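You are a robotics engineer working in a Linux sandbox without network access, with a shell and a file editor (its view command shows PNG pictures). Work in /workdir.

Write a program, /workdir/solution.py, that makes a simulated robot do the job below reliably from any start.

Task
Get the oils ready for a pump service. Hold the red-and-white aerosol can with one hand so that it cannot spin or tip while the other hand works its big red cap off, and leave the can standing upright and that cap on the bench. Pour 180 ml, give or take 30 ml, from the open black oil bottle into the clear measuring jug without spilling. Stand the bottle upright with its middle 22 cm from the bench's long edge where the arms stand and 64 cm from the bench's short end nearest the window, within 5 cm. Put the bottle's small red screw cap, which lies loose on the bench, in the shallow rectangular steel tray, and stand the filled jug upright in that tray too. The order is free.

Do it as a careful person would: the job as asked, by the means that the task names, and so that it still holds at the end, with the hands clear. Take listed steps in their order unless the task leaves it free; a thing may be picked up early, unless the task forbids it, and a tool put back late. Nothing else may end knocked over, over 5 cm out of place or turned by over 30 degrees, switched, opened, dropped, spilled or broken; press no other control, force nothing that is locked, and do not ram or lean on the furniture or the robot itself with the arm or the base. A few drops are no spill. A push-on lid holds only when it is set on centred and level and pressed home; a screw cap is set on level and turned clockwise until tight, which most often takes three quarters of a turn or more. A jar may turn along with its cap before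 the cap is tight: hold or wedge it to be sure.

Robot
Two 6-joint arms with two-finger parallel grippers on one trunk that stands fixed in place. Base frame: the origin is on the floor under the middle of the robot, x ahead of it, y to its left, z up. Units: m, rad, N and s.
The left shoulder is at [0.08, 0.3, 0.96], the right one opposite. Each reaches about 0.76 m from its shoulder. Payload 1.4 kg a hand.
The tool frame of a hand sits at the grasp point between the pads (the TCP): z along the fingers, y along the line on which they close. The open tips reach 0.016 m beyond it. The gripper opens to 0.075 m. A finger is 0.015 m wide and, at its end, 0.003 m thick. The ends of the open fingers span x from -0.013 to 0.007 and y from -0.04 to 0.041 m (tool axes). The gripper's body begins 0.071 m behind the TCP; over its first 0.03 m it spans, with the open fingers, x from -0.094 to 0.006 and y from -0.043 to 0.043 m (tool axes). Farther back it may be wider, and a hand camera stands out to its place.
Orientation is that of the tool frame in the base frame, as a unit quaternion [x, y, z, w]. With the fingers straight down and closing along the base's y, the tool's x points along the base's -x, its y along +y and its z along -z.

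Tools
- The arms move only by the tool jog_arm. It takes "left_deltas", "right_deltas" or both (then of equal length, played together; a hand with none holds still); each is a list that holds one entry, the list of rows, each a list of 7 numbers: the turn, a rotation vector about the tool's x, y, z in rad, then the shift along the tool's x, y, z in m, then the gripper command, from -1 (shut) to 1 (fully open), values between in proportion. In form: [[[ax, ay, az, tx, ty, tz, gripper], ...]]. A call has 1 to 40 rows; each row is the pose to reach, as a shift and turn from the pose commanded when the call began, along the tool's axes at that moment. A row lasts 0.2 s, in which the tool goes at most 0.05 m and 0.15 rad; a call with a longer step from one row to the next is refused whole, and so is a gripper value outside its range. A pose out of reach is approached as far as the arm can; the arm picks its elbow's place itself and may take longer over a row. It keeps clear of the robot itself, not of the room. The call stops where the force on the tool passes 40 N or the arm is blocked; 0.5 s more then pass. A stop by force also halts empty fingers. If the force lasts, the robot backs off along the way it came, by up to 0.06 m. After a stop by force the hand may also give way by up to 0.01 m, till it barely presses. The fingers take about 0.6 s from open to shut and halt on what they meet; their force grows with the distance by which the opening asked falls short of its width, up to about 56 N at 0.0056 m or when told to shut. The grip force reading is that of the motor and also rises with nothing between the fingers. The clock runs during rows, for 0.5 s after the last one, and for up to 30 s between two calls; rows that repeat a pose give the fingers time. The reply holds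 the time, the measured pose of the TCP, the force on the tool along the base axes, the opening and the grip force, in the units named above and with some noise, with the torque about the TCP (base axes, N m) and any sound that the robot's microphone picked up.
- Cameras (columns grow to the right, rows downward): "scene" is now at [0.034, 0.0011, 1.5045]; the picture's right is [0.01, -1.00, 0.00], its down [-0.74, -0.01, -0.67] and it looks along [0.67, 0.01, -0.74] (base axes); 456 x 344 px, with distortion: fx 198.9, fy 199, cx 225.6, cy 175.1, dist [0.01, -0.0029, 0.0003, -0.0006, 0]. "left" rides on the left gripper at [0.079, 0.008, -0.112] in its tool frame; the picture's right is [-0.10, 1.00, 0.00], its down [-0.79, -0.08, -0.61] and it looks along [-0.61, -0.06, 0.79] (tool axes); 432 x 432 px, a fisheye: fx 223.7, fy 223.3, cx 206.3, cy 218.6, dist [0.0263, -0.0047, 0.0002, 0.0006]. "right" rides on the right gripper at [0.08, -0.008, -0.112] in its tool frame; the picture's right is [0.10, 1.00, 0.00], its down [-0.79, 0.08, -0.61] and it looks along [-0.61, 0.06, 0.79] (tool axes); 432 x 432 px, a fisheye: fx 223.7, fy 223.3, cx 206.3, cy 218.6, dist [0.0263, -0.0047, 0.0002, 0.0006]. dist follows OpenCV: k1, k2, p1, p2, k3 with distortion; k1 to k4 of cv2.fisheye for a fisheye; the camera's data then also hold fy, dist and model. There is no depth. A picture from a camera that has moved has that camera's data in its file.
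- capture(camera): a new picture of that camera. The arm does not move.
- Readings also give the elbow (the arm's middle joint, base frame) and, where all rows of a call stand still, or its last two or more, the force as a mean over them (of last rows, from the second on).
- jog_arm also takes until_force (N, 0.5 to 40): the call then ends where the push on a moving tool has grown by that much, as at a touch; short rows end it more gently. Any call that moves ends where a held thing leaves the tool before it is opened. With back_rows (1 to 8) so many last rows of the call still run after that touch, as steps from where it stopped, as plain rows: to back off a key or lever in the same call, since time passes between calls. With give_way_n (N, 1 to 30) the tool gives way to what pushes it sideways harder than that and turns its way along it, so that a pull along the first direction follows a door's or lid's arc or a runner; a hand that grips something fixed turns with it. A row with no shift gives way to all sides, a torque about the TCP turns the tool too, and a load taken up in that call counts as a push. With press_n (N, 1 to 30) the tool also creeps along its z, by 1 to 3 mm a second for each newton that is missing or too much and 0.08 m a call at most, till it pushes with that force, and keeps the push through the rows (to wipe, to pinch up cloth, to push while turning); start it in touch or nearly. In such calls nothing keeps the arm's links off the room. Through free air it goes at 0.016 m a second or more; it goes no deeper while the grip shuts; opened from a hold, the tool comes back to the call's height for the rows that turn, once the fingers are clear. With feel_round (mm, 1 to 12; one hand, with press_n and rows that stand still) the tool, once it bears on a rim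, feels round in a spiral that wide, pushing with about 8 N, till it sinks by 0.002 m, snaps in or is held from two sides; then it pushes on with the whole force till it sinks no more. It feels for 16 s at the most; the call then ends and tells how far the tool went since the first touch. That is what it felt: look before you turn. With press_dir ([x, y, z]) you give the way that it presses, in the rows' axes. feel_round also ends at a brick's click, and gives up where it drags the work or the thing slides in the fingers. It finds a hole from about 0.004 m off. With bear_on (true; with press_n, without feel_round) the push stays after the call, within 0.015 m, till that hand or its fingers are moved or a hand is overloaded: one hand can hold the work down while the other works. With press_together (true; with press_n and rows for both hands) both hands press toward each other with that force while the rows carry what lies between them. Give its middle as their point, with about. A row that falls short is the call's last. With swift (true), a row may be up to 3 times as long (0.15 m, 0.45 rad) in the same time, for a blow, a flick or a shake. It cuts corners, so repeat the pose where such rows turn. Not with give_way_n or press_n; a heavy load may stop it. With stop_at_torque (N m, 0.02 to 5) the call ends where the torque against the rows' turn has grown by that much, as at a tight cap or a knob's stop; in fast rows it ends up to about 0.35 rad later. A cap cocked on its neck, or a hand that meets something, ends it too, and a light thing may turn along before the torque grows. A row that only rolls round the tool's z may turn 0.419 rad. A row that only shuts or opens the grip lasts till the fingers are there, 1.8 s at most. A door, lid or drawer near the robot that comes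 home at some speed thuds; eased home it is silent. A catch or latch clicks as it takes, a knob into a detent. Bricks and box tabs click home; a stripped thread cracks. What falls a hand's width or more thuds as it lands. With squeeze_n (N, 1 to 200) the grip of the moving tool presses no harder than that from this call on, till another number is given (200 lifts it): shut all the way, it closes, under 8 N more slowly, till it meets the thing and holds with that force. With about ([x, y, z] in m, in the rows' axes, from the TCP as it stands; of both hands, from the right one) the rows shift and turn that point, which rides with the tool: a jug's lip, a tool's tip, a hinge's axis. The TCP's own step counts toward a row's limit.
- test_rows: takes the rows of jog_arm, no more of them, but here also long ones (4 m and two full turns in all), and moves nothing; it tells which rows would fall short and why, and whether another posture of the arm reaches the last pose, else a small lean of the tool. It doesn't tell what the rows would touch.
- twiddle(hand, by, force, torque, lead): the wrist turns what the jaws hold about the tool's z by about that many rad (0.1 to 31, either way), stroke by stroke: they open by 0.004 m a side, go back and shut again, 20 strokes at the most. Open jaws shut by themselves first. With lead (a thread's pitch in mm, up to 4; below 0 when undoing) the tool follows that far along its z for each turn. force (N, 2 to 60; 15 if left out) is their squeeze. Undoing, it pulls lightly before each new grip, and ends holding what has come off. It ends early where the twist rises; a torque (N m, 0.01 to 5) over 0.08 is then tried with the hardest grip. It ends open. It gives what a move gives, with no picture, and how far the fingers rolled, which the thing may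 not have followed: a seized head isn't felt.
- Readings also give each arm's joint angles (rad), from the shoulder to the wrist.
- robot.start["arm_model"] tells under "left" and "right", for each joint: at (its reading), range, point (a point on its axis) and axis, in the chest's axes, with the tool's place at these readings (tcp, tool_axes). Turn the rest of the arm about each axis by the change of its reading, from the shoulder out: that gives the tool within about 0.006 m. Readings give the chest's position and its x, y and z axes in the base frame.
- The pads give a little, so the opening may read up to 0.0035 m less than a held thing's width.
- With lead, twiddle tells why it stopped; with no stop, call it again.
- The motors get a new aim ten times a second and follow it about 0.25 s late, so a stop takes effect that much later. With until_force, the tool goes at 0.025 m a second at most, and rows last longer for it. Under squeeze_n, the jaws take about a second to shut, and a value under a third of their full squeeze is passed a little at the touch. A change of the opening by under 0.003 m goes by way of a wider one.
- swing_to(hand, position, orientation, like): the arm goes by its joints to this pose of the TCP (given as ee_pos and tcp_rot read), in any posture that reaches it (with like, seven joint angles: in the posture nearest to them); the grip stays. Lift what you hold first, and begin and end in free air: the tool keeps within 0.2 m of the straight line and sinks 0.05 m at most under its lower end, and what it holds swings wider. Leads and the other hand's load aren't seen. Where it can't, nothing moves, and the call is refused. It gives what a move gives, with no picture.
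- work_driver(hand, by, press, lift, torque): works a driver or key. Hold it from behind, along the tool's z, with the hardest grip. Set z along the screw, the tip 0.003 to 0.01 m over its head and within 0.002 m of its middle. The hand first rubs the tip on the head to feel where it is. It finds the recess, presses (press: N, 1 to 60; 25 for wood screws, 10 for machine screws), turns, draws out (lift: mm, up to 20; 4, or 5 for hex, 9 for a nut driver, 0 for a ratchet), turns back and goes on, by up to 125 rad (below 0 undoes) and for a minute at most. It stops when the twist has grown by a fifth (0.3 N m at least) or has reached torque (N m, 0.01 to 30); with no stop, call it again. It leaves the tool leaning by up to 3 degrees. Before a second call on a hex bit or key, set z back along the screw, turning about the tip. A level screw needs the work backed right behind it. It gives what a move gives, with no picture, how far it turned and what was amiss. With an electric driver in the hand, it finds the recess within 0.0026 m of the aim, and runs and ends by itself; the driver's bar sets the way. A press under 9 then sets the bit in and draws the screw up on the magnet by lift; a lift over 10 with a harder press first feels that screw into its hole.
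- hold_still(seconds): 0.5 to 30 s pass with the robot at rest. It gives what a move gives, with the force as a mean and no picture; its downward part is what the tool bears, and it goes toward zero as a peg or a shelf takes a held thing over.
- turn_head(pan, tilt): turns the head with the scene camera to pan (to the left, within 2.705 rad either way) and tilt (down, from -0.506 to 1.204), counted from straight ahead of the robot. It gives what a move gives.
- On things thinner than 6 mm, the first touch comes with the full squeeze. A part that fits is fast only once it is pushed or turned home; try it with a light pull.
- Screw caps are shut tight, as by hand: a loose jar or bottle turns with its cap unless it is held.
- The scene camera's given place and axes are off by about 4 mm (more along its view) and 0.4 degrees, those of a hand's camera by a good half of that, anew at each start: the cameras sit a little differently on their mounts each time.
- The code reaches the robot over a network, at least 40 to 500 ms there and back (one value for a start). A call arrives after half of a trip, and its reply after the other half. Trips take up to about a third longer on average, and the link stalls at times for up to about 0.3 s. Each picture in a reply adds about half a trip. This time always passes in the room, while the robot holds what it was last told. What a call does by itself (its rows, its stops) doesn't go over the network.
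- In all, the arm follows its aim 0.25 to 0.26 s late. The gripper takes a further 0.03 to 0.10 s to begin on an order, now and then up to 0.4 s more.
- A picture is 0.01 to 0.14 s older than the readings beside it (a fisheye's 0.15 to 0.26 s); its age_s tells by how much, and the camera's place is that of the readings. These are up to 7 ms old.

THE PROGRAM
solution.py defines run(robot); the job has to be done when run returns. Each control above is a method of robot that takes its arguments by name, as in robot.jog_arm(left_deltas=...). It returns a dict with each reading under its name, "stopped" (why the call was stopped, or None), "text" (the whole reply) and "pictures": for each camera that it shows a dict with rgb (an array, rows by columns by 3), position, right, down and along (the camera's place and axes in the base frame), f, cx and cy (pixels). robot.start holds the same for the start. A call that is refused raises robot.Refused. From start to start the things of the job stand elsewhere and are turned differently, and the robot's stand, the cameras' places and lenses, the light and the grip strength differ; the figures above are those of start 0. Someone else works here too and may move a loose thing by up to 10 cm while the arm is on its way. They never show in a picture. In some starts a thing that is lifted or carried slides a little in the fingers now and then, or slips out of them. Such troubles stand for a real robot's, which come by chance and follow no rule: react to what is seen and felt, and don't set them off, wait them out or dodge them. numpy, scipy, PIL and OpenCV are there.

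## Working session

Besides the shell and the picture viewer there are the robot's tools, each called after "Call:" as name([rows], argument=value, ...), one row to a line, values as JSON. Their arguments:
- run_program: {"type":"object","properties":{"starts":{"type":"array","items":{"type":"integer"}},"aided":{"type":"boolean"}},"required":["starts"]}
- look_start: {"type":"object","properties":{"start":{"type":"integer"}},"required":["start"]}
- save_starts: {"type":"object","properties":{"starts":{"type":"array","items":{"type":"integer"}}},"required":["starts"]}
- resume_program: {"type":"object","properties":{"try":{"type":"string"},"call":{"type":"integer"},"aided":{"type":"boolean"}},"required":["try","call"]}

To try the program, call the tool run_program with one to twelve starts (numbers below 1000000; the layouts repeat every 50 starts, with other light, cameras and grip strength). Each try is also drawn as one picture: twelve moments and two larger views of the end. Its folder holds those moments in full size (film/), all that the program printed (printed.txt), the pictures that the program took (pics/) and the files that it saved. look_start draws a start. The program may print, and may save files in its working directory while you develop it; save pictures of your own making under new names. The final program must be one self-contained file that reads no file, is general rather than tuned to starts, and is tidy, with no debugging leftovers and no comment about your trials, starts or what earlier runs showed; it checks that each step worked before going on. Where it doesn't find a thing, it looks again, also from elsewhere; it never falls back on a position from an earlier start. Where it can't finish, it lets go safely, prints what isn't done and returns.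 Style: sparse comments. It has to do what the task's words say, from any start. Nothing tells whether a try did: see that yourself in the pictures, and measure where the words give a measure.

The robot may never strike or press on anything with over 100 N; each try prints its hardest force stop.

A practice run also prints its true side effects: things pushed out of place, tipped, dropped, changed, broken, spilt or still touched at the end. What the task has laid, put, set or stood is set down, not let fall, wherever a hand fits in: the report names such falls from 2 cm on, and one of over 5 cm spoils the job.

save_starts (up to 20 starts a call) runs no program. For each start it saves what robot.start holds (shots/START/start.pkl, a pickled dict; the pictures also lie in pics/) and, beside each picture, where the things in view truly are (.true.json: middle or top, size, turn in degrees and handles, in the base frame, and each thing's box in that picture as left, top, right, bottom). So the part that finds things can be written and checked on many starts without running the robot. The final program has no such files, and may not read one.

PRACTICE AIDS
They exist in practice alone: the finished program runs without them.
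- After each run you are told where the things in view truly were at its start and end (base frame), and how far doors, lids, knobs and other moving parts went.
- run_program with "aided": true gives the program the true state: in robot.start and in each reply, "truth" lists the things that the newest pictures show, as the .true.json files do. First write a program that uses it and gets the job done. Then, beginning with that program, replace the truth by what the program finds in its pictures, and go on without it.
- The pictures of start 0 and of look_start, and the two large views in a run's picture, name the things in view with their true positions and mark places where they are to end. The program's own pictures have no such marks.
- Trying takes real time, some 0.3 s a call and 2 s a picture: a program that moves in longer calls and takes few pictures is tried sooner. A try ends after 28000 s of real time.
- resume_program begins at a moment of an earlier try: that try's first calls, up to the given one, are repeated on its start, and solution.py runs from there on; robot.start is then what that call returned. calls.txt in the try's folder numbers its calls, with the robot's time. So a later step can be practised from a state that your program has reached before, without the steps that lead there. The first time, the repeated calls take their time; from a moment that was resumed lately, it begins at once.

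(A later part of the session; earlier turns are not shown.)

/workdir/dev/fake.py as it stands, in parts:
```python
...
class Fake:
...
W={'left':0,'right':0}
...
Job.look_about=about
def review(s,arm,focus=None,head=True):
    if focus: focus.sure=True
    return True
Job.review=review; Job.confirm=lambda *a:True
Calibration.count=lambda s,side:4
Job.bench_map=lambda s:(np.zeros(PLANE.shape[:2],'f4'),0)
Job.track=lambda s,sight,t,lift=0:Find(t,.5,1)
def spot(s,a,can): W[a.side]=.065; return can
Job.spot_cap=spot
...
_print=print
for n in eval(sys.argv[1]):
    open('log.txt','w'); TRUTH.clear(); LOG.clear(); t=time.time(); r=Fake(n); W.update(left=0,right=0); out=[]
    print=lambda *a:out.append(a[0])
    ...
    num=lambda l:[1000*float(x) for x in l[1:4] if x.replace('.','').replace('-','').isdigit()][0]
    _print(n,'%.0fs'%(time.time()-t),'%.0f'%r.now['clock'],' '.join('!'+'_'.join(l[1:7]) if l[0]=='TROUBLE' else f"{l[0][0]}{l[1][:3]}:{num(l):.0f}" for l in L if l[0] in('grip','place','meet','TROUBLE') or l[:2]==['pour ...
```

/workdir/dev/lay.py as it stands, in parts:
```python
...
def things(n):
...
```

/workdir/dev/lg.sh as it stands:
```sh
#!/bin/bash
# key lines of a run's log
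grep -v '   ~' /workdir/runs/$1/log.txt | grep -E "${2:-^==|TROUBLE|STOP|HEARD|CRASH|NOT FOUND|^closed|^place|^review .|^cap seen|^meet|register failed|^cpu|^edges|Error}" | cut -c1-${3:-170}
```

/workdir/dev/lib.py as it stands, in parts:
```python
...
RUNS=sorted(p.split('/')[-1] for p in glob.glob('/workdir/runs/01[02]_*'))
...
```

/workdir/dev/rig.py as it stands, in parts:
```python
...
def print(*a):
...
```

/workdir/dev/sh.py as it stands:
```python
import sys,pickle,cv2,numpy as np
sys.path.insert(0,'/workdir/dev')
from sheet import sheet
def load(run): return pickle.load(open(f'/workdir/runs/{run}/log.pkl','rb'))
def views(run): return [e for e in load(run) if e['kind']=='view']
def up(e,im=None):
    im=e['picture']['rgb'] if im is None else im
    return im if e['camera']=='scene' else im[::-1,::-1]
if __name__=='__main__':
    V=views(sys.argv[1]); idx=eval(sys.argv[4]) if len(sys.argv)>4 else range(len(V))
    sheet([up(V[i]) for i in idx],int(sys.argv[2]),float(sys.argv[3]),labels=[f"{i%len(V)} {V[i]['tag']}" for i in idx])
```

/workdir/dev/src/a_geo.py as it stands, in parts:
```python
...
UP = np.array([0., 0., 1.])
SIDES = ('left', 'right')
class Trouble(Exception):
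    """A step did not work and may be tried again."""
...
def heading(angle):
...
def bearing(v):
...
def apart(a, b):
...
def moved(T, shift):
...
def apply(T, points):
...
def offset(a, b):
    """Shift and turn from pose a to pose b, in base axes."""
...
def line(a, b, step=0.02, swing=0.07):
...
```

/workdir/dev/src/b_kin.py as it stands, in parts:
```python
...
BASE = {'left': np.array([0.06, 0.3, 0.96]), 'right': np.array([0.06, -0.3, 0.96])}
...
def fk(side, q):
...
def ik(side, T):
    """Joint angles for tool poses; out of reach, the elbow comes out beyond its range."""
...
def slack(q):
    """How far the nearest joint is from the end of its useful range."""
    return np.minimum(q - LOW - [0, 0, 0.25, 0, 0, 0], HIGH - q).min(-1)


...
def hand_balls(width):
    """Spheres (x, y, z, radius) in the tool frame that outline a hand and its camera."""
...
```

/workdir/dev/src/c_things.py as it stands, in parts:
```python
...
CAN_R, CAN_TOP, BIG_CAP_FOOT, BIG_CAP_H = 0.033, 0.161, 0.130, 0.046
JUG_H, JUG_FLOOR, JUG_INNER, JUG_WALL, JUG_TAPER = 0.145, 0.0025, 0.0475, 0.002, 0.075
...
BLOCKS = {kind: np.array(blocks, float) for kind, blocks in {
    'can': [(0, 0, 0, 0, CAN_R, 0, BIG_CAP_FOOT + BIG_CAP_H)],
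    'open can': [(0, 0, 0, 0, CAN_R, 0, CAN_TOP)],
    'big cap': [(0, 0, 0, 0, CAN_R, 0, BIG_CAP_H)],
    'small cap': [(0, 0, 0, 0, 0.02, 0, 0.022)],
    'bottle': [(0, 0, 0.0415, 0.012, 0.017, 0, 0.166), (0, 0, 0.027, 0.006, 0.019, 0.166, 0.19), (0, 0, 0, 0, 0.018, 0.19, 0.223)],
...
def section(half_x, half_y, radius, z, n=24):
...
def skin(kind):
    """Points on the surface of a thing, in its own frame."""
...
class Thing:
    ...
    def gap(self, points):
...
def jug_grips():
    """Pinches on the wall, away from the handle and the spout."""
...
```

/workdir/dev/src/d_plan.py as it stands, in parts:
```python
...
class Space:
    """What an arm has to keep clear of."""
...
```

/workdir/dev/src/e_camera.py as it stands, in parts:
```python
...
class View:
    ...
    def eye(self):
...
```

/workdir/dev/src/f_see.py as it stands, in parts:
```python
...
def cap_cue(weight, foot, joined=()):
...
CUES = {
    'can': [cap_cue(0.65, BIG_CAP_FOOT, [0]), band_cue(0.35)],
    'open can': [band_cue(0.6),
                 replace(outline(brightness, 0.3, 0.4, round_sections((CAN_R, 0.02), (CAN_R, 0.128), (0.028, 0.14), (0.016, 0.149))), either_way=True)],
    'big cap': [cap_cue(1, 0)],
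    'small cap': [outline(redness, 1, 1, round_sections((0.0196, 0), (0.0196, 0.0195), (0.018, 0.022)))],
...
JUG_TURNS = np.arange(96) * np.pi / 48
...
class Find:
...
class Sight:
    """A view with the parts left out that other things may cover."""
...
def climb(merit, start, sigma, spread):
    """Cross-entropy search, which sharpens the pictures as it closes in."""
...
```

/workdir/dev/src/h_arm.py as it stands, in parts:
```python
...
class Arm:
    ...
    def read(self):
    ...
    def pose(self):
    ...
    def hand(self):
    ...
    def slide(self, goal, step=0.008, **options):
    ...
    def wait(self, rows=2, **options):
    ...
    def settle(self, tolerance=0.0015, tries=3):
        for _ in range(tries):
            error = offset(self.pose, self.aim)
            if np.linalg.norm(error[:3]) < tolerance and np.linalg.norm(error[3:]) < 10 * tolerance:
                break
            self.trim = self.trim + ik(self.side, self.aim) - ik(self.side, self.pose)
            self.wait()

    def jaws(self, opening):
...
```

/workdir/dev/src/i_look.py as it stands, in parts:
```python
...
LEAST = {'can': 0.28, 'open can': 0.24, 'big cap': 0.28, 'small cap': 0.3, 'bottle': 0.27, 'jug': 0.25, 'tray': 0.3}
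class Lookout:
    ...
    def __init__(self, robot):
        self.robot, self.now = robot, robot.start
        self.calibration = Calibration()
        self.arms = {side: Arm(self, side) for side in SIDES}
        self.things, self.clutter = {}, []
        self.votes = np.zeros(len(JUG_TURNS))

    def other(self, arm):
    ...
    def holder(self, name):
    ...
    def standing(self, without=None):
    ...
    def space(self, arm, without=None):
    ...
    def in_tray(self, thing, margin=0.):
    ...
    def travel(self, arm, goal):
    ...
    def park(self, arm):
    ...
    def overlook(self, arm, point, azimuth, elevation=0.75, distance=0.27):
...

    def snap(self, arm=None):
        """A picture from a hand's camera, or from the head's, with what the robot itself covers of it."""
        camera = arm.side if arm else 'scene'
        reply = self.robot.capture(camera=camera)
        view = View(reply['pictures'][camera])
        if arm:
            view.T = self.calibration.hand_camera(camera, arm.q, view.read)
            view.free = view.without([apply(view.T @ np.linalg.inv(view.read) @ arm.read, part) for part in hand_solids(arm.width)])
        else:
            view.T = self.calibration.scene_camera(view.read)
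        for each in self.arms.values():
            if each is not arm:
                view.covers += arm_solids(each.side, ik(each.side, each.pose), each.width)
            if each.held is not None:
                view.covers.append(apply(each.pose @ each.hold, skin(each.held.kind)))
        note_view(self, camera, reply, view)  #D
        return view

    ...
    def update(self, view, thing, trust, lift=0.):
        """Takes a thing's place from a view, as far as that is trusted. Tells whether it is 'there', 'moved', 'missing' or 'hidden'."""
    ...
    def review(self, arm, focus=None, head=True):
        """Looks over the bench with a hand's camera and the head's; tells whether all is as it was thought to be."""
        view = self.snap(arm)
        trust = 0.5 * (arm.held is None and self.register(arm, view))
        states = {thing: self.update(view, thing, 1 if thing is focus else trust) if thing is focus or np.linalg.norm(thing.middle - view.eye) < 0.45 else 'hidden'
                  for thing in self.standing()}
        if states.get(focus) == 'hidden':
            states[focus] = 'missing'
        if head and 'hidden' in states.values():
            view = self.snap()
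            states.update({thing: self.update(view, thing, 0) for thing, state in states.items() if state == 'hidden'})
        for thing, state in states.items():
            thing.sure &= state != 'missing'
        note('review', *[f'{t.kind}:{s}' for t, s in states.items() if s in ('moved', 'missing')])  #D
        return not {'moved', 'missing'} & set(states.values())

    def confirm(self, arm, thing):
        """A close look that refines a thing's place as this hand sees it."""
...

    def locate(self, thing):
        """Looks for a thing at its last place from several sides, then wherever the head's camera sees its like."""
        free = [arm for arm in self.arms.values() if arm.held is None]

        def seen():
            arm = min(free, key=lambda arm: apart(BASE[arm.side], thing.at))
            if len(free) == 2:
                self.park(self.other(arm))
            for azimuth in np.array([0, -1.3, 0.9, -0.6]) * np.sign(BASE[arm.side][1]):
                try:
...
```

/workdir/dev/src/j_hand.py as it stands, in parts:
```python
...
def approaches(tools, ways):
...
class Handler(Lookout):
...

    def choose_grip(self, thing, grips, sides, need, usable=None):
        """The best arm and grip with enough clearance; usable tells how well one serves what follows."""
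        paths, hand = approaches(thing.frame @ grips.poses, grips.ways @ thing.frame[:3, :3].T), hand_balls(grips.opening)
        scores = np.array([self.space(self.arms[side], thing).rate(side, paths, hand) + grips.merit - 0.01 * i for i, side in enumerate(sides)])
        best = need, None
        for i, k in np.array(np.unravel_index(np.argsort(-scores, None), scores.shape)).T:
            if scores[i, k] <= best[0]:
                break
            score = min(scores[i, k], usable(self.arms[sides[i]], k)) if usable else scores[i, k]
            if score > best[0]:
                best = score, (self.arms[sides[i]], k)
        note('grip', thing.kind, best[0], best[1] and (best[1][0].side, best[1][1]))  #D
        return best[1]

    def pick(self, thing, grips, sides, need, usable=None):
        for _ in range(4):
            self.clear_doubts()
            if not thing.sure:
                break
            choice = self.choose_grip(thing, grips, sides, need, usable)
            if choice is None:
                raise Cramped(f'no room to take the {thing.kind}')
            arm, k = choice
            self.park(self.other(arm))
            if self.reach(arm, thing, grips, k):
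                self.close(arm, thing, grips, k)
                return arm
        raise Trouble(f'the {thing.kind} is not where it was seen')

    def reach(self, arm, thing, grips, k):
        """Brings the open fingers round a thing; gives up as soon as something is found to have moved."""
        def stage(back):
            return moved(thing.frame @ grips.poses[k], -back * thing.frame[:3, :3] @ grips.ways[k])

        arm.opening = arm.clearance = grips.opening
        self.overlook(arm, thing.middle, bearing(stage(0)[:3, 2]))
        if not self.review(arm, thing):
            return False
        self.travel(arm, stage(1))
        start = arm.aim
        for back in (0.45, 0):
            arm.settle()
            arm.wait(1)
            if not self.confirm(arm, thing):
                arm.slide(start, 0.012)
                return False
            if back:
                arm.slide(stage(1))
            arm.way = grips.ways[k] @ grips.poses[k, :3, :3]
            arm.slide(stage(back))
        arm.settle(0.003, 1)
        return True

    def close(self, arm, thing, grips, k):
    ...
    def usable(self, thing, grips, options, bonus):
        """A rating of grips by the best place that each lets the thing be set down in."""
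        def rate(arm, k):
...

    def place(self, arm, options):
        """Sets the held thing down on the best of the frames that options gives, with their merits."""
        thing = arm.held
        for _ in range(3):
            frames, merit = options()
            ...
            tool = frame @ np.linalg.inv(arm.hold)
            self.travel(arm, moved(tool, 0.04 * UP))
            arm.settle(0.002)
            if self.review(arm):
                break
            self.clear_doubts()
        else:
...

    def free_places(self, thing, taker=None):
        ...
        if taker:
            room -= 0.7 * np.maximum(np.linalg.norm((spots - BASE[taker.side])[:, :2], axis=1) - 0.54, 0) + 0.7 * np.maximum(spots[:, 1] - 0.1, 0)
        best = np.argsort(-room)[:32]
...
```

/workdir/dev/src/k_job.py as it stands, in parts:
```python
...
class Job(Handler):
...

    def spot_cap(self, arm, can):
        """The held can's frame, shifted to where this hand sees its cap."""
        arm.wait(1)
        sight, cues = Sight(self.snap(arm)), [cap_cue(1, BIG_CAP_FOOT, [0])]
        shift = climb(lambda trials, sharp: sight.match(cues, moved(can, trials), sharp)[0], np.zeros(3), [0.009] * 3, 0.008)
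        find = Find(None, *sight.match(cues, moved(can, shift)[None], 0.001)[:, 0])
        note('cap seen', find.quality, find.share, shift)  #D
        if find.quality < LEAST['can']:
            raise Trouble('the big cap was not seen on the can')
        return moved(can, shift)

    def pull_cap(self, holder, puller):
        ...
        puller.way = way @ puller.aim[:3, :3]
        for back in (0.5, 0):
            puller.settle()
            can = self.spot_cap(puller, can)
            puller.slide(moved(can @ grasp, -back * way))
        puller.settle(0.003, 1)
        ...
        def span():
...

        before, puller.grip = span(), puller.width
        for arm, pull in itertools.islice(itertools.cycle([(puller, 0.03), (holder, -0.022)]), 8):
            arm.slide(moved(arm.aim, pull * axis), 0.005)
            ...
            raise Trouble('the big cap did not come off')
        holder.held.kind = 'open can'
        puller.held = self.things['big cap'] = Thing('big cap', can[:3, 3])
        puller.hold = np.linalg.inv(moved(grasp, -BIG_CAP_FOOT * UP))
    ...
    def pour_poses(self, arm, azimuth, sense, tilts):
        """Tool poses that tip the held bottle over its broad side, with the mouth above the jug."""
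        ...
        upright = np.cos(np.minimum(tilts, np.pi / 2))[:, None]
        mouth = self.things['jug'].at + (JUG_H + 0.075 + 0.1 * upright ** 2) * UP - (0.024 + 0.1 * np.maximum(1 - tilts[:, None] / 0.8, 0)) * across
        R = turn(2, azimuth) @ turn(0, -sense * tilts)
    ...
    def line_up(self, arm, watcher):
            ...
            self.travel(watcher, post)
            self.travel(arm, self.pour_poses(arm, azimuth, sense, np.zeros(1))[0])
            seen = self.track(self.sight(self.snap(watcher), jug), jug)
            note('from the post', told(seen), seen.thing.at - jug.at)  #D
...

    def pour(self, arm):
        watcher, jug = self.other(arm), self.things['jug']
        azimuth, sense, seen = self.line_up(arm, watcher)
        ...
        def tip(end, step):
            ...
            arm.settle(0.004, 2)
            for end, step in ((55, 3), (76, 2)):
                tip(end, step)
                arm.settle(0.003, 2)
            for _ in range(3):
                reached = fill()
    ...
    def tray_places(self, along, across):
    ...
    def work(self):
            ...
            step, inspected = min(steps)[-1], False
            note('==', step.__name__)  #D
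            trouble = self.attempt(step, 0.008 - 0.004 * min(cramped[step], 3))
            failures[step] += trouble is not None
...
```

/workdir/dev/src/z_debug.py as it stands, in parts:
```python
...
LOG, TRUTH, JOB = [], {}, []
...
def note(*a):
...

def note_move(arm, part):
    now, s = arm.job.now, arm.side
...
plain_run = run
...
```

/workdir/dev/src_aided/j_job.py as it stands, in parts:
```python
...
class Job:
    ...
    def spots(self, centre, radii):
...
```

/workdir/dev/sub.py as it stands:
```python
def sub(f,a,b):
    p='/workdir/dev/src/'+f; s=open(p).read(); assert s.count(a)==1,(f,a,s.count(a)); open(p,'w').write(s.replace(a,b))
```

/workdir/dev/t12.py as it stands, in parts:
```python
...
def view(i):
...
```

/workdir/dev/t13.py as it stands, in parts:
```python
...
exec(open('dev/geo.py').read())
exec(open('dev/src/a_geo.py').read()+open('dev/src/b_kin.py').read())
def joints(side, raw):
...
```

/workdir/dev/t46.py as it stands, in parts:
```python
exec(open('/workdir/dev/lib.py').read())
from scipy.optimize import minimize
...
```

View /workdir/v/a.png

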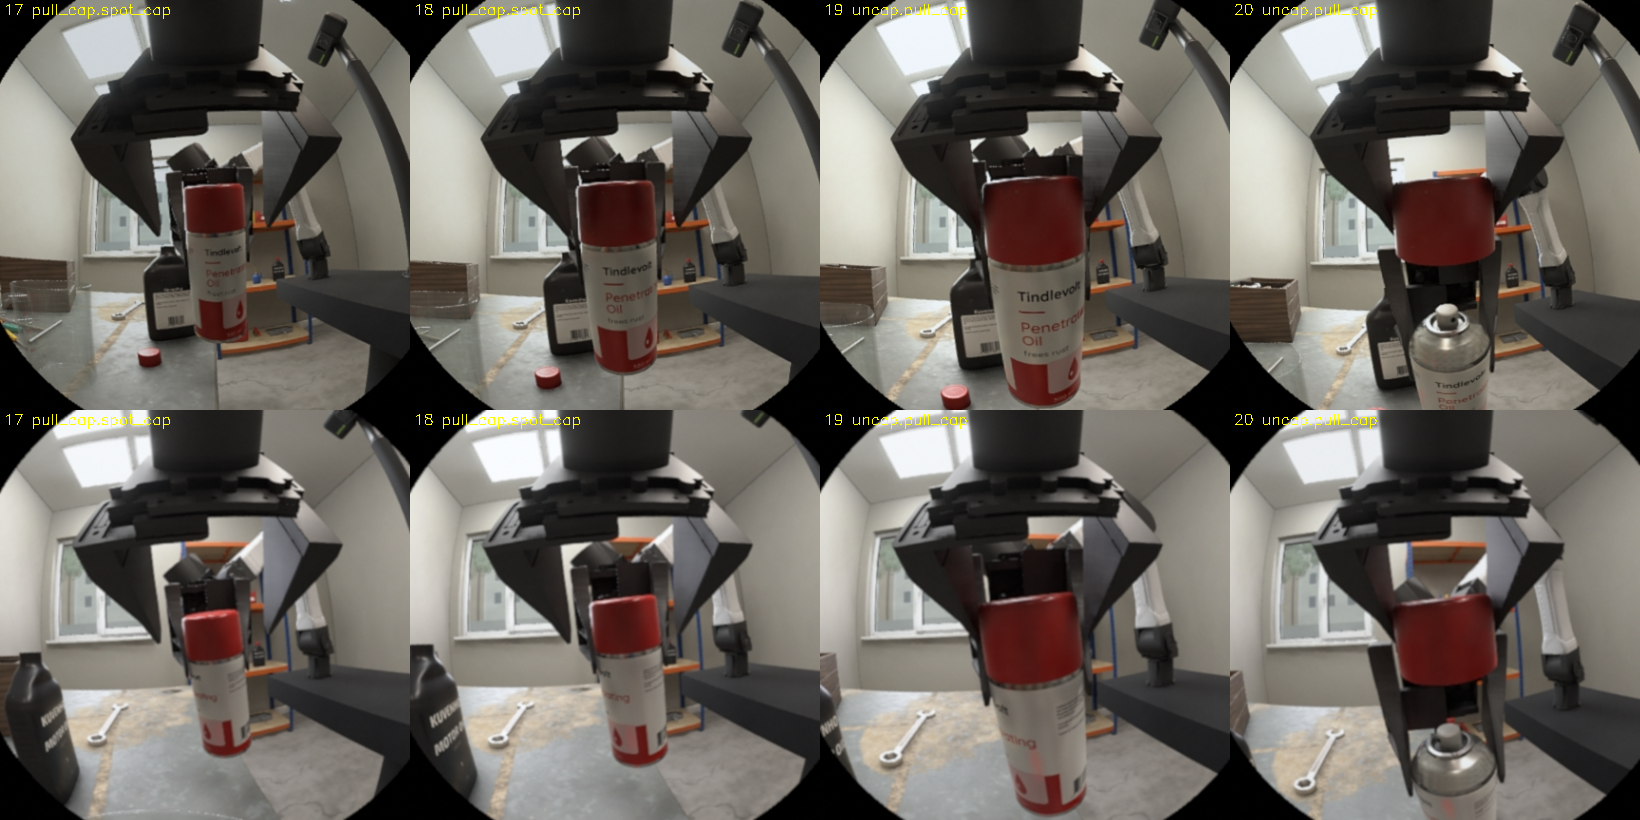

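```bash
cd /workdir && export OMP_NUM_THREADS=1 OPENBLAS_NUM_THREADS=1; cat > dev/slide.py <<'E'
# offsets of held things in their own believed frame; prints when they change
exec(open('/workdir/dev/lib.py').read())
HALF={'can':.081,'big cap':.023,'small cap':.011,'bottle':.1115,'jug':.0725}
for run in sys.argv[1:]:
    last={}; out=[]
    for i,e in enumerate(views(run)):
        for s,a in e['arms'].items():
            k=(a['held'] or '').replace('open ','')
            if k not in e['seen']: last.pop(s,None) if not k else 0; continue
            T=fk(s,a['q'])@a['hold']; d=(np.linalg.inv(T)@np.r_[e['seen'][k][:3],1])[:3]-HALF[k]*UP
            dt=e['seen'][k][4]-np.degrees(np.arccos(np.clip(T[2,2],-1,1)))
            if s not in last or np.linalg.norm(d-last[s])>.006: out.append('%s%d %s[%.0f %.0f %.0f t%.0f]'%('| ' if s not in last else '',i,k if s not in last else '',*1e3*d,dt)); last[s]=d
    print(run,*out)
E
python dev/slide.py 013_start0 013_start2 014_start0 014_start1; awk '/^closed can/,/^view 17/' runs/014_start1/log.txt | cut -c1-130
```

```text
013_start0 | 36 bottle[0 -2 4 t-0] 44 [-0 4 7 t1] 67 [1 -2 4 t-0] | 78 small cap[3 -4 3 t-0] 79 [4 -14 4 t1] | 89 jug[0 -4 -2 t2] 90 [-3 9 -1 t2]
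013_start2 | 36 bottle[8 -5 -2 t0] | 45 bottle[5 -6 8 t1] 49 [3 -9 22 t-0] 82 [5 -1 11 t1] | 91 small cap[-4 5 0 t-0] 92 [7 3 2 t1] | 102 jug[11 6 0 t2] 103 [11 -2 2 t3]
014_start0 | 16 can[2 -2 3 t1] | 20 big cap[7 1 2 t1] 21 [-0 16 -4 t-1] 25 [7 -3 4 t1] | 33 bottle[-1 -1 6 t0] 39 [-1 6 8 t0] 66 [-1 1 4 t1] | 75 small cap[5 -3 2 t0] 76 [5 -13 4 t1] | 86 jug[2 -1 -3 t-1]
014_start1 | 16 can[1 -0 -16 t3] | 20 big cap[8 8 -4 t1] 21 [-10 6 -9 t-0] 25 [5 -8 -0 t4] | 33 bottle[3 -6 -3 t1] 34 [10 -2 -2 t-0] | 42 bottle[2 -3 -0 t0] 45 [-2 -1 -8 t1] 137 [3 -3 -2 t-0] | 146 small cap[7 -6 -4 t2] 147 [8 -6 3 t2]
closed can 0.0652
   ~ r close.slide 139 [416.3 -121.7 898.5] e [-2.7 -1.8 -7.0 -0.4 1.2 -0.2] F (-0.1 -1.3 0.1) w 0.0655  
   ~ r close.slide 140.3 [412.5 -122.9 909.5] e [1.1 -0.6 2.0 -0.2 -0.7 0.1] F (-0.3 -0.5 -6.9) w 0.0654  
view 16 right pick.close (can [0.7 -0.0 -15.7] tilt 4)
meet 0.03185 [380.0 -80.0 870.0] 0.15
   ~ r travel.follow 144.1 [381.4 -66.8 971.1] e [0.2 -0.1 0.9 0.1 -0.2 0.3] F (-1 0 -5.7) w 0.0654  
   ~ l travel.follow 152.4 [396.8 38.6 1010.5] e [-2.0 0.1 0.2 -0.1 0.4 -0.3] F (-5.3 1.2 -2.3) w 0.0748  
   ~ l settle.wait 153.6 [395.7 38.0 1011.4] e [-0.8 0.7 -0.7 0.2 0.3 0.1] F (-2.5 1 -0.6) w 0.0748  
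   ~ l spot_cap.wait 154.5 [395.7 38.0 1011.4] e [-0.8 0.7 -0.7 0.2 0.3 0.1] F (-1.9 1.2 -0.5) w 0.0748  
view 17 left pull_cap.spot_cap (can [1.7 -4.3 -16.8] tilt 10)
```

```bash
cd /workdir
python - <<'E'
import sys; sys.path.insert(0,'dev')
from sub import sub
sub('b_kin.py','[0, 0, 0.25, 0, 0, 0]','[0, 0, 0.45, 0, 0, 0]')
sub('h_arm.py','''        for _ in range(tries):
            error = offset(self.pose, self.aim)
            if np.linalg.norm(error[:3]) < tolerance and np.linalg.norm(error[3:]) < 10 * tolerance:
                break
            self.trim = self.trim + ik(self.side, self.aim) - ik(self.side, self.pose)
            self.wait()
''','''        """Trims away what the hand is off its aim, and tells whether it got there."""
        for _ in range(tries):
            error = offset(self.pose, self.aim)
            if np.linalg.norm(error[:3]) < tolerance and np.linalg.norm(error[3:]) < 10 * tolerance:
                break
            self.trim = np.clip(self.trim + ik(self.side, self.aim) - ik(self.side, self.pose), -0.06, 0.06)
            self.wait()
        return np.linalg.norm(offset(self.pose, self.aim)[:3]) < 0.01
''')
sub('i_look.py','''        self.votes = np.zeros(len(JUG_TURNS))
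''','''        self.votes, self.alarms = np.zeros(len(JUG_TURNS)), set()
''')
sub('i_look.py','''        for thing, state in states.items():
            thing.sure &= state != 'missing'
        note('review', *[f'{t.kind}:{s}' for t, s in states.items() if s in ('moved', 'missing')])  #D
        return not {'moved', 'missing'} & set(states.values())
''','''        missing = {thing for thing, state in states.items() if state == 'missing' and (thing is focus or thing not in self.alarms)}
        self.alarms |= missing
        for thing in missing:
            thing.sure = False
        note('review', *[f'{t.kind}:{s}' for t, s in states.items() if s in ('moved', 'missing')])  #D
        return not missing and 'moved' not in states.values()
''')
sub('k_job.py','''            note('==', step.__name__)  #D
''','''            self.alarms.clear()
            note('==', step.__name__)  #D
''')
sub('i_look.py','''    def locate(self, thing):
''','''    def spot(self, frame, cues, views, play):
        """Where a held thing shows near a frame, given the play that it has along its own axes, and how well."""
        sights = [Sight(view, view.covers[:len(view.covers) - view.loads]) for view in views]

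        def match(shifts, sharp):
            return sum(sight.match(cues, frame @ pose(shifts, np.eye(3)), sharp) for sight in sights)

        shift = climb(lambda shifts, sharp: match(shifts, sharp)[0] - 0.005 * np.square(shifts / play).sum(1), np.zeros(3), play, 0.008)
        note('spot', shift, *[told2(sight, cues, frame, shift) for sight in sights])  #D
        return frame @ pose(shift, np.eye(3)), Find(None, *match(shift[None], 0.001)[:, 0]).quality

    def locate(self, thing):
''')
sub('i_look.py','''    def snap(self, arm=None):
''','''    def snap(self, arm=None, subject=None):
''')
sub('i_look.py','''            if each.held is not None:
                view.covers''','''            if each.held not in (None, subject):
                view.covers''')
sub('i_look.py','Sight(view, view.covers[:len(view.covers) - view.loads])','self.sight(view, replace(thing, at=frame[:3, 3]))')
sub('i_look.py','def spot(self, frame, cues, views, play):','def spot(self, thing, frame, cues, cameras, play):')
sub('i_look.py','self.sight(view, replace(thing, at=frame[:3, 3])) for view in views','self.sight(self.snap(arm, thing), replace(thing, at=frame[:3, 3])) for arm in cameras')
sub('z_debug.py','def note_move(','''def told2(sight, cues, frame, shift):
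    return '%.2f/%.2f' % tuple(sight.match(cues, (frame @ pose(shift, np.eye(3)))[None], 0.001)[:, 0])


def note_move(''')
sub('k_job.py','''        """The held can's frame, shifted to where this hand sees its cap."""
        arm.wait(1)
        sight, cues = Sight(self.snap(arm)), [cap_cue(1, BIG_CAP_FOOT, [0])]
        shift = climb(lambda trials, sharp: sight.match(cues, moved(can, trials), sharp)[0], np.zeros(3), [0.009] * 3, 0.008)
        find = Find(None, *sight.match(cues, moved(can, shift)[None], 0.001)[:, 0])
        note('cap seen', find.quality, find.share, shift)  #D
        if find.quality < LEAST['can']:
            raise Trouble('the big cap was not seen on the can')
        return moved(can, shift)
''','''        """The held can's frame, shifted to where this hand sees its cap."""
        arm.wait(1)
        can, quality = self.spot(self.things['can'], can, CUES['can'], [arm], play)
        if quality < 0.8 * LEAST['can']:
            raise Trouble('the big cap was not seen on the can')
        return can
''')
sub('k_job.py','def spot_cap(self, arm, can):','def spot_cap(self, arm, can, play):')
sub('k_job.py','''        for back in (0.5, 0):
            puller.settle()
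            can = self.spot_cap(puller, can)
''','''        for back, play in ((0.5, [0.007, 0.007, 0.014]), (0, [0.004] * 3)):
            puller.settle()
            can = self.spot_cap(puller, can, play)
''')
sub('k_job.py','''        holder.held.kind = 'open can'
''','''        holder.held.kind, holder.hold = 'open can', holder.hold @ pose(min(slide, 0) * UP, np.eye(3))
''')
sub('k_job.py','''        before, puller.grip = span(), puller.width
''','''        before, puller.grip, slide = span(), puller.width, (can - holder.pose @ holder.hold)[:3, 3] @ axis
''')
# picking
sub('j_hand.py','''            arm, k = choice
            self.park(self.other(arm))
            if self.reach(arm, thing, grips, k):
                self.close(arm, thing, grips, k)
                return arm
''','''            arm, k = choice
            self.park(self.other(arm))
            arm.opening = arm.clearance = grips.opening
            self.overlook(arm, thing.middle, thing.yaw + bearing(grips.poses[k, :3, 2]))
            choice = self.review(arm, thing) and self.choose_grip(thing, grips, [arm.side], need - 0.003, usable, k)
            if choice and self.reach(arm, thing, grips, choice[1]):
                self.close(arm, thing, grips, choice[1])
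                return arm
''')
sub('j_hand.py','''        arm.opening = arm.clearance = grips.opening
        self.overlook(arm, thing.middle, bearing(stage(0)[:3, 2]))
        if not self.review(arm, thing):
            return False
        self.travel(arm, stage(1))
''','''        self.travel(arm, stage(1))
''')
sub('j_hand.py','''            arm.settle()
            arm.wait(1)
            if not self.confirm(arm, thing):
''','''            if not arm.settle():
                raise Trouble(f'the hand did not get to the {thing.kind}')
            arm.wait(1)
            if not self.confirm(arm, thing):
''')
sub('j_hand.py','''        arm.settle(0.003, 1)
        return True
''','''        if not arm.settle(0.003, 1):
            thing.sure = False
            raise Trouble(f'the hand met something at the {thing.kind}')
        return True
''')
sub('j_hand.py','need, usable=None):\n        """The best arm','need, usable=None, like=None):\n        """The best arm')
sub('j_hand.py','''        best = need, None
''','''        if like is not None:
            scores -= 0.004 * np.linalg.norm(grips.poses[:, :3, 2] - grips.poses[like, :3, 2], axis=1)
        best = need, None
''')
# placing
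sub('j_hand.py','''            self.travel(arm, moved(tool, 0.04 * UP))
            arm.settle(0.002)
            if self.review(arm):
                break
''','''            high = moved(tool, min(arm.aim[2, 3] - tool[2, 3], 0.17) * UP)
            stops = [high] * int(high[2, 3] > tool[2, 3] + 0.1 and self.space(arm).rate(arm.side, high[None, None], arm.hand())[0] > 0.01)
            if all(self.hover(arm, stop) for stop in stops + [moved(tool, 0.04 * UP)]):
                break
''')
sub('j_hand.py','''    def place(self, arm, options):
''','''    def hover(self, arm, goal):
        self.travel(arm, goal)
        arm.settle(0.002)
        return self.review(arm)

    def place(self, arm, options):
''')
sub('j_hand.py','room -= 0.7 * np.maximum(np.linalg.norm((spots - BASE[taker.side])[:, :2], axis=1) - 0.54, 0) + 0.7 * np.maximum(spots[:, 1] - 0.1, 0)',
 'room -= 2 * np.maximum(np.linalg.norm((spots - BASE[taker.side])[:, :2], axis=1) - 0.55, 0) + 0.7 * np.maximum(spots[:, 1] - 0.1, 0)')
# pouring
sub('k_job.py','(JUG_H + 0.075 + 0.1 * upright ** 2)','(JUG_H + 0.075 + 0.165 * upright ** 2)')
sub('k_job.py','''            self.travel(arm, self.pour_poses(arm, azimuth, sense, np.zeros(1))[0])
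''','''            ready = self.pour_poses(arm, azimuth, sense, np.zeros(1))[0]
            raised = moved(arm.aim, (ready - arm.aim)[2, 3] * UP)
            for stop in [raised] * int(slack(ik(arm.side, raised)) > 0) + [ready]:
                self.travel(arm, stop)
''')
sub('k_job.py','''            for end, step in ((55, 3), (76, 2)):
                tip(end, step)
                arm.settle(0.003, 2)
''','''            for end, step in ((55, 3), (72, 2)):
                self.reseat(arm, watcher)
                tip(end, step)
                arm.settle(0.003, 2)
            self.reseat(arm, watcher)
            tip(76, 2)
''')
sub('k_job.py','''    def pour(self, arm):
''','''    def reseat(self, arm, watcher):
        """Allows for how far the bottle is seen to have slid in the fingers."""
        frame, quality = self.spot(arm.held, arm.pose @ arm.hold, CUES['bottle'], [None, watcher], [0.004, 0.004, 0.012])
        if quality > LEAST['bottle']:
            arm.hold = np.linalg.inv(arm.pose) @ frame

    def pour(self, arm):
''')
# fake: a moved jug
s=open('dev/fake.py').read()
s=s.replace('''def review(s,arm,focus=None,head=True):
''','''MOVE=[]
def review(s,arm,focus=None,head=True):
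    if MOVE and focus is s.things['jug'] and s.holder('bottle'):
        rng=np.random.default_rng(MOVE.pop()); jug=focus
        for _ in range(200):
            t=replace(jug,at=jug.at+rng.uniform(.06,.1)*heading(np.array(rng.uniform(0,6.3))))
            if Space(s.standing(jug)).gap(apply(t.frame,skin('jug'))[None],0)[0]>.008 and t.at[0]>s.edge+.07 and not s.in_tray(t): jug.at=t.at; return False
''').replace("def spot(s,a,can):","Job.reseat=lambda *a:0\ndef spot(s,a,can,play):").replace("r=Fake(n);","r=Fake(n%50); MOVE[:]=[n]*(n>=50);")
s=s.replace('''    _print(n,''','''    if len(sys.argv)>3 and not out[:-1] and not any(l[0]=='TROUBLE' for l in L): _print(n,'ok%s'%('+r'*(sum(l[:3]==['closed','small','cap'] for l in L)-1)),end='; ',flush=True); continue
    _print('\\n',n,''')
open('dev/fake.py','w').write(s)
E
dev/build.sh; export OMP_NUM_THREADS=1 OPENBLAS_NUM_THREADS=1; (timeout 560 python dev/fake.py "range(40)" a q > /tmp/fa.txt 2>&1 &) ; timeout 560 python dev/fake.py "range(50,90)" b q > /tmp/fb.txt 2>&1; sleep 5; cat /tmp/fa.txt /tmp/fb.txt | cut -c1-420
```

```text
0 ok; 1 ok; 2 ok; 3 ok; 4 ok+r; 5 ok+r; 6 ok; 7 ok; 8 ok+r; 9 ok; 10 ok; 11 ok; 12 ok; 13 ok; 14 ok; 15 ok; 16 ok; 17 ok; 18 ok; 19 ok; 20 ok; 
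 21 12s 433 gcan:32 gcan:32 m0.0:32 pope:35 pbig:11 gbot:11 gbot:40 gbot:40 pbot:37 gbot:37 gbot:37 ppla:87 pbot:37 gsma:12 gsma:8 !no_room_to_take_the_small gjug:40 gjug:40 pjug:18 gsma:19 gsma:19 gsma:19 psma:-6
22 ok; 23 ok; 24 ok+r; 25 ok; 26 ok; 27 ok; 28 ok; 29 ok+r; 30 ok; 31 ok+r; 32 ok; 33 ok; 
 34 95s 510 gcan:34 gcan:34 m0.0:30 pope:40 pbig:33 gbot:11 gbot:40 gbot:40 pbot:40 gbot:37 gbot:37 ppla:113 pbot:40 gsma:12 gsma:8 !no_room_to_take_the_small gjug:40 gjug:40 pjug:18 gsma:8 gsma:40 gsma:40 psma:40 gsma:4 !no_room_to_take_the_small gsma:4 gsma:40 gsma:40 psma:40 gsma:3 gsma:3 !no_room_to_set_the_small !no_room_to_set_the_small !no_room_to_set_the_small !no_room_to_set_the_small !the_jug_was_not_found_
35 ok; 
 36 14s 427 gcan:34 gcan:34 m0.0:26 pope:40 pbig:28 gbot:37 gbot:37 gbot:37 ppla:110 pbot:40 gsma:39 gsma:39 gsma:39 psma:14 gjug:8 !no_room_to_take_the_jug gjug:4 !no_room_to_take_the_jug gjug:0 !no_room_to_take_the_jug gjug:-4 !no_room_to_take_the_jug gjug:-4 !no_room_to_take_the_jug gjug:-4 !no_room_to_take_the_jug Not done: standing the jug in the tray.
37 ok+r; 38 ok; 39 ok; 
 50 10s 415 gcan:34 gcan:34 m0.0:27 pope:40 pbig:27 gbot:24 gbot:24 gbot:24 ppla:100 ppla:96 pbot:40 gsma:40 gsma:40 gsma:40 psma:15 gjug:8 !no_room_to_take_the_jug gjug:4 !no_room_to_take_the_jug gjug:0 !no_room_to_take_the_jug gjug:-4 !no_room_to_take_the_jug gjug:-4 !no_room_to_take_the_jug gjug:-4 !no_room_to_take_the_jug Not done: standing the jug in the tray.
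51 ok; 
 52 42s 424 gcan:34 gcan:34 m0.0:32 pope:40 pbig:15 gbot:16 gbot:16 gbot:16 ppla:98 ppla:94 pbot:7 gsma:12 gsma:8 !no_room_to_take_the_small gjug:40 gjug:40 pjug:18 gsma:16 gsma:16 gsma:16 psma:-9
53 ok; 54 ok; 55 ok; 56 ok; 57 ok; 58 ok; 59 ok; 60 ok; 
 61 9s 427 gcan:34 gcan:34 m0.0:31 pope:40 pbig:34 gbot:30 gbot:30 gbot:30 ppla:110 ppla:110 pbot:40 gsma:39 gsma:39 gsma:39 psma:14 gjug:8 !no_room_to_take_the_jug gjug:4 !no_room_to_take_the_jug gjug:0 !no_room_to_take_the_jug gjug:-4 !no_room_to_take_the_jug gjug:-4 !no_room_to_take_the_jug gjug:-4 !no_room_to_take_the_jug Not done: standing the jug in the tray.
62 ok; 
 63 8s 342 gcan:34 gcan:34 m0.0:19 pope:40 pbig:9 gbot:24 gbot:24 gbot:24 ppla:84 ppla:0 !no_room_to_pour_(attempt_fill_jug ppla:0 !no_room_to_pour_(attempt_fill_jug ppla:0 !no_room_to_pour_(attempt_fill_jug ppla:0 !no_room_to_pour_(attempt_fill_jug ppla:0 !no_room_to_pour_(attempt_fill_jug ppla:0 !no_room_to_pour_(attempt_fill_jug pbot:40 gsma:39 gsma:39 gsma:39 psma:14 Not done: pouring the oil. Not done: standing 
64 ok; 65 ok; 66 ok; 67 ok; 68 ok; 69 ok; 70 ok; 
 71 16s 436 gcan:32 gcan:32 m0.0:32 pope:35 pbig:11 gbot:11 gbot:40 gbot:40 pbot:37 gbot:37 gbot:37 ppla:87 ppla:104 pbot:37 gsma:12 gsma:8 !no_room_to_take_the_small gjug:40 gjug:40 pjug:18 gsma:19 gsma:19 gsma:19 psma:-6
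72 ok; 73 ok; 74 ok+r; 75 ok; 76 ok; 77 ok; 78 ok; 79 ok+r; 80 ok; 81 ok; 
 82 11s 459 gcan:34 gcan:34 m0.0:30 pope:40 pbig:16 gbot:11 gbot:25 gbot:25 pbot:15 gbot:18 gbot:18 ppla:108 ppla:106 pbot:27 gsma:29 gsma:29 gsma:29 psma:14 gjug:8 !no_room_to_take_the_jug gjug:4 !no_room_to_take_the_jug gjug:0 !no_room_to_take_the_jug gjug:-4 !no_room_to_take_the_jug gjug:-4 !no_room_to_take_the_jug gjug:-4 !no_room_to_take_the_jug Not done: standing the jug in the tray.

 83 14s 459 gcan:34 gcan:34 m0.0:30 pope:40 pbig:16 gbot:11 gbot:18 gbot:18 pbot:8 gbot:26 gbot:26 ppla:110 ppla:107 pbot:10 gsma:39 gsma:39 gsma:39 psma:14 gjug:8 !no_room_to_take_the_jug gjug:4 !no_room_to_take_the_jug gjug:0 !no_room_to_take_the_jug gjug:-4 !no_room_to_take_the_jug gjug:-4 !no_room_to_take_the_jug gjug:-4 !no_room_to_take_the_jug Not done: standing the jug in the tray.
```

```bash
cd /workdir; export OMP_NUM_THREADS=1 OPENBLAS_NUM_THREADS=1; cat /tmp/fb.txt | tail -4 | cut -c1-300; cat > dev/why.py <<'E'
import sys
ns=sys.argv[1]; sys.argv[1:]=['[]','w']
exec(open('/workdir/dev/fake.py').read())
np.set_printoptions(precision=3,suppress=True,linewidth=200)
IM=[]
def top(job,title):
    im=np.full((330,560,3),255,'u1'); P=lambda p:(int(280-p[1]*560),int(330-(p[0]-.25)*560))
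    cv2.line(im,P([job.edge,-.5]),P([job.edge,.5]),(0,0,0)); cv2.circle(im,P(job.goal),3,(0,160,0),-1)
    for k,t in job.things.items():
        for x,y,hx,hy,r,z0,z1 in BLOCKS[t.kind]:
            cv2.polylines(im,[np.array([P(p) for p in apply(t.frame,section(hx,hy,r,0)+[x,y,0])])],True,(200,0,0) if not job.holder(k) else (0,0,200))
    for s in SIDES: cv2.circle(im,P(BASE[s]),int(.6*560),(200,200,200))
    cv2.putText(im,title,(5,15),0,.5,(0,0,0)); IM.append(im)
a0=Job.attempt
class Stop(BaseException): pass
def attempt(s,action,*a):
    t=a0(s,action,*a)
    if isinstance(t,Cramped):
        top(s,f'{n} {t}')
        if 'jug' in str(t):
            g=jug_grips(); j=s.things['jug']; paths=approaches(j.frame@g.poses,g.ways@j.frame[:3,:3].T)
            sc=s.space(s.arms['left'],j).rate('left',paths,hand_balls(g.opening)); u=s.usable(j,g,lambda:s.tray_places([0.02,0.026],[0]),0.025)
            _print(n,j.at,'grips ok',(sc>0).sum(),'best slack',slack(ik('left',paths)).min(1).max(),'usable',max([u(s.arms['left'],k) for k in np.flatnonzero(sc>-.01)]+[-9]))
        raise Stop
    return t
Job.attempt=attempt
for n in eval(ns):
    open('log.txt','w'); TRUTH.clear(); LOG.clear(); r=Fake(n%50); MOVE[:]=[n]*(n>=50); W.update(left=0,right=0)
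    try: plain_run(r)
    except Stop: pass
while len(IM)%3: IM.append(0*IM[0])
cv2.imwrite('/workdir/v/a.png',np.vstack([np.hstack(IM[i:i+3]) for i in range(0,len(IM),3)]))
E
python dev/why.py "[36,50,61,82,83,63,34,21,52]"
```

```text
72 ok; 73 ok; 74 ok+r; 75 ok; 76 ok; 77 ok; 78 ok; 79 ok+r; 80 ok; 81 ok; 
 82 11s 459 gcan:34 gcan:34 m0.0:30 pope:40 pbig:16 gbot:11 gbot:25 gbot:25 pbot:15 gbot:18 gbot:18 ppla:108 ppla:106 pbot:27 gsma:29 gsma:29 gsma:29 psma:14 gjug:8 !no_room_to_take_the_jug gjug:4 !no_room_to_take_the_jug gjug:0 !no_room_to_take_the_jug gjug:-4 !no_room_to_take_the_jug gjug:-4 !no_r

 83 14s 459 gcan:34 gcan:34 m0.0:30 pope:40 pbig:16 gbot:11 gbot:18 gbot:18 pbot:8 gbot:26 gbot:26 ppla:110 ppla:107 pbot:10 gsma:39 gsma:39 gsma:39 psma:14 gjug:8 !no_room_to_take_the_jug gjug:4 !no_room_to_take_the_jug gjug:0 !no_room_to_take_the_jug gjug:-4 !no_room_to_take_the_jug gjug:-4 !no_ro
36 [0.661 0.09  0.78 ] grips ok 0 best slack 0.01658500295945059 usable -9
50 [ 0.655 -0.01   0.78 ] grips ok 0 best slack -0.455 usable -9
61 [ 0.644 -0.02   0.78 ] grips ok 0 best slack -0.455 usable -9
82 [0.686 0.038 0.78 ] grips ok 0 best slack -0.455 usable -9
83 [0.675 0.115 0.78 ] grips ok 0 best slack -0.06815035110473583 usable -9
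```

View /workdir/v/a.png

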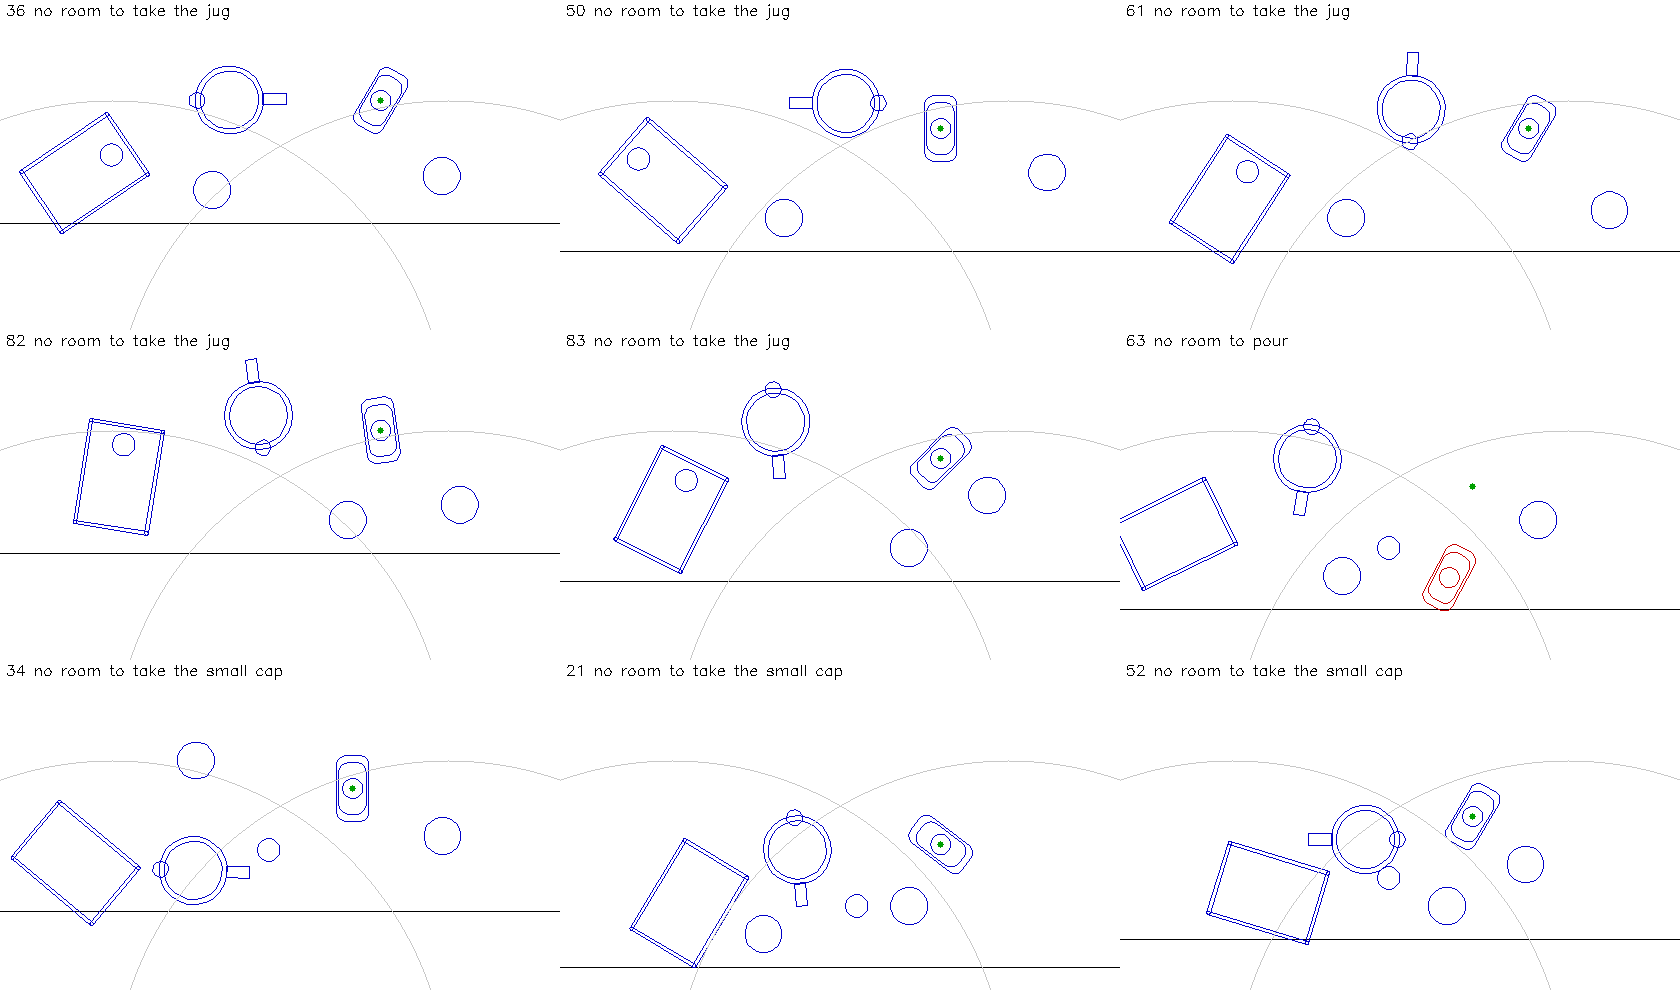

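```bash
cd /workdir && export OMP_NUM_THREADS=1 OPENBLAS_NUM_THREADS=1; python - <<'E'
exec(open('/workdir/dev/lib.py').read())
import pickle
np.set_printoptions(precision=3,suppress=True,linewidth=200)
R=[]
for r in ('013_start0','013_start2','014_start0','014_start1'):
    L=pickle.load(open(f'runs/{r}/log.pkl','rb'))
    for e in L:
        if e['kind']=='move' and e['who'][-1]=='wait' and not e['held']:
            c=e['commands'][-1]; R.append((c[2],np.linalg.norm(offset(fk(e['side'],c),fk(e['side'],e['q']))[:3]),abs(e['q'][2]-c[2])))
R=np.array(R)
for a,b in ((0,.3),(.3,.45),(.45,.6),(.6,.8),(.8,1.1),(1.1,3)):
    m=(R[:,0]>=a)&(R[:,0]<b); print(a,b,m.sum(),m.any() and (np.median(R[m,1:],0),R[m,1:].max(0)))
for r in sorted(glob.glob('runs/01[234]_*/log.pkl')):
    try: V=views(r.split('/')[1]); J=np.array([e['truth']['jug'][:2] for e in V if 'jug' in e['truth'] and not any(a['held']=='jug' for a in e['arms'].values())][:50])
    except Exception as x: continue
    if np.linalg.norm(J[-1]-J[0])>.03: print(r[5:16],J[0],J[-1],'%.3f'%np.linalg.norm(J[-1]-J[0]),'reach l %.3f r %.3f'%(apart(J[-1],BASE['left']),apart(J[-1],BASE['right'])))
E
```

```text
0 0.3 10 (array([0.028, 0.098]), array([0.09 , 0.134]))
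0.3 0.45 0 False
0.45 0.6 0 False
0.6 0.8 10 (array([0.006, 0.013]), array([0.014, 0.019]))
0.8 1.1 38 (array([0.004, 0.006]), array([0.011, 0.025]))
1.1 3 450 (array([0.003, 0.005]), array([0.045, 0.022]))
012_start52 [0.594 0.101] [0.667 0.161] 0.095 reach l 0.623 r 0.763
012_start55 [0.487 0.088] [0.563 0.087] 0.076 reach l 0.546 r 0.635
012_start59 [0.582 0.097] [0.495 0.147] 0.100 reach l 0.461 r 0.624
012_start63 [0.527 0.168] [0.447 0.201] 0.086 reach l 0.399 r 0.633
014_start0/ [0.608 0.068] [0.668 0.093] 0.065 reach l 0.642 r 0.724
014_start1/ [0.453 0.159] [0.501 0.084] 0.089 reach l 0.491 r 0.585
```

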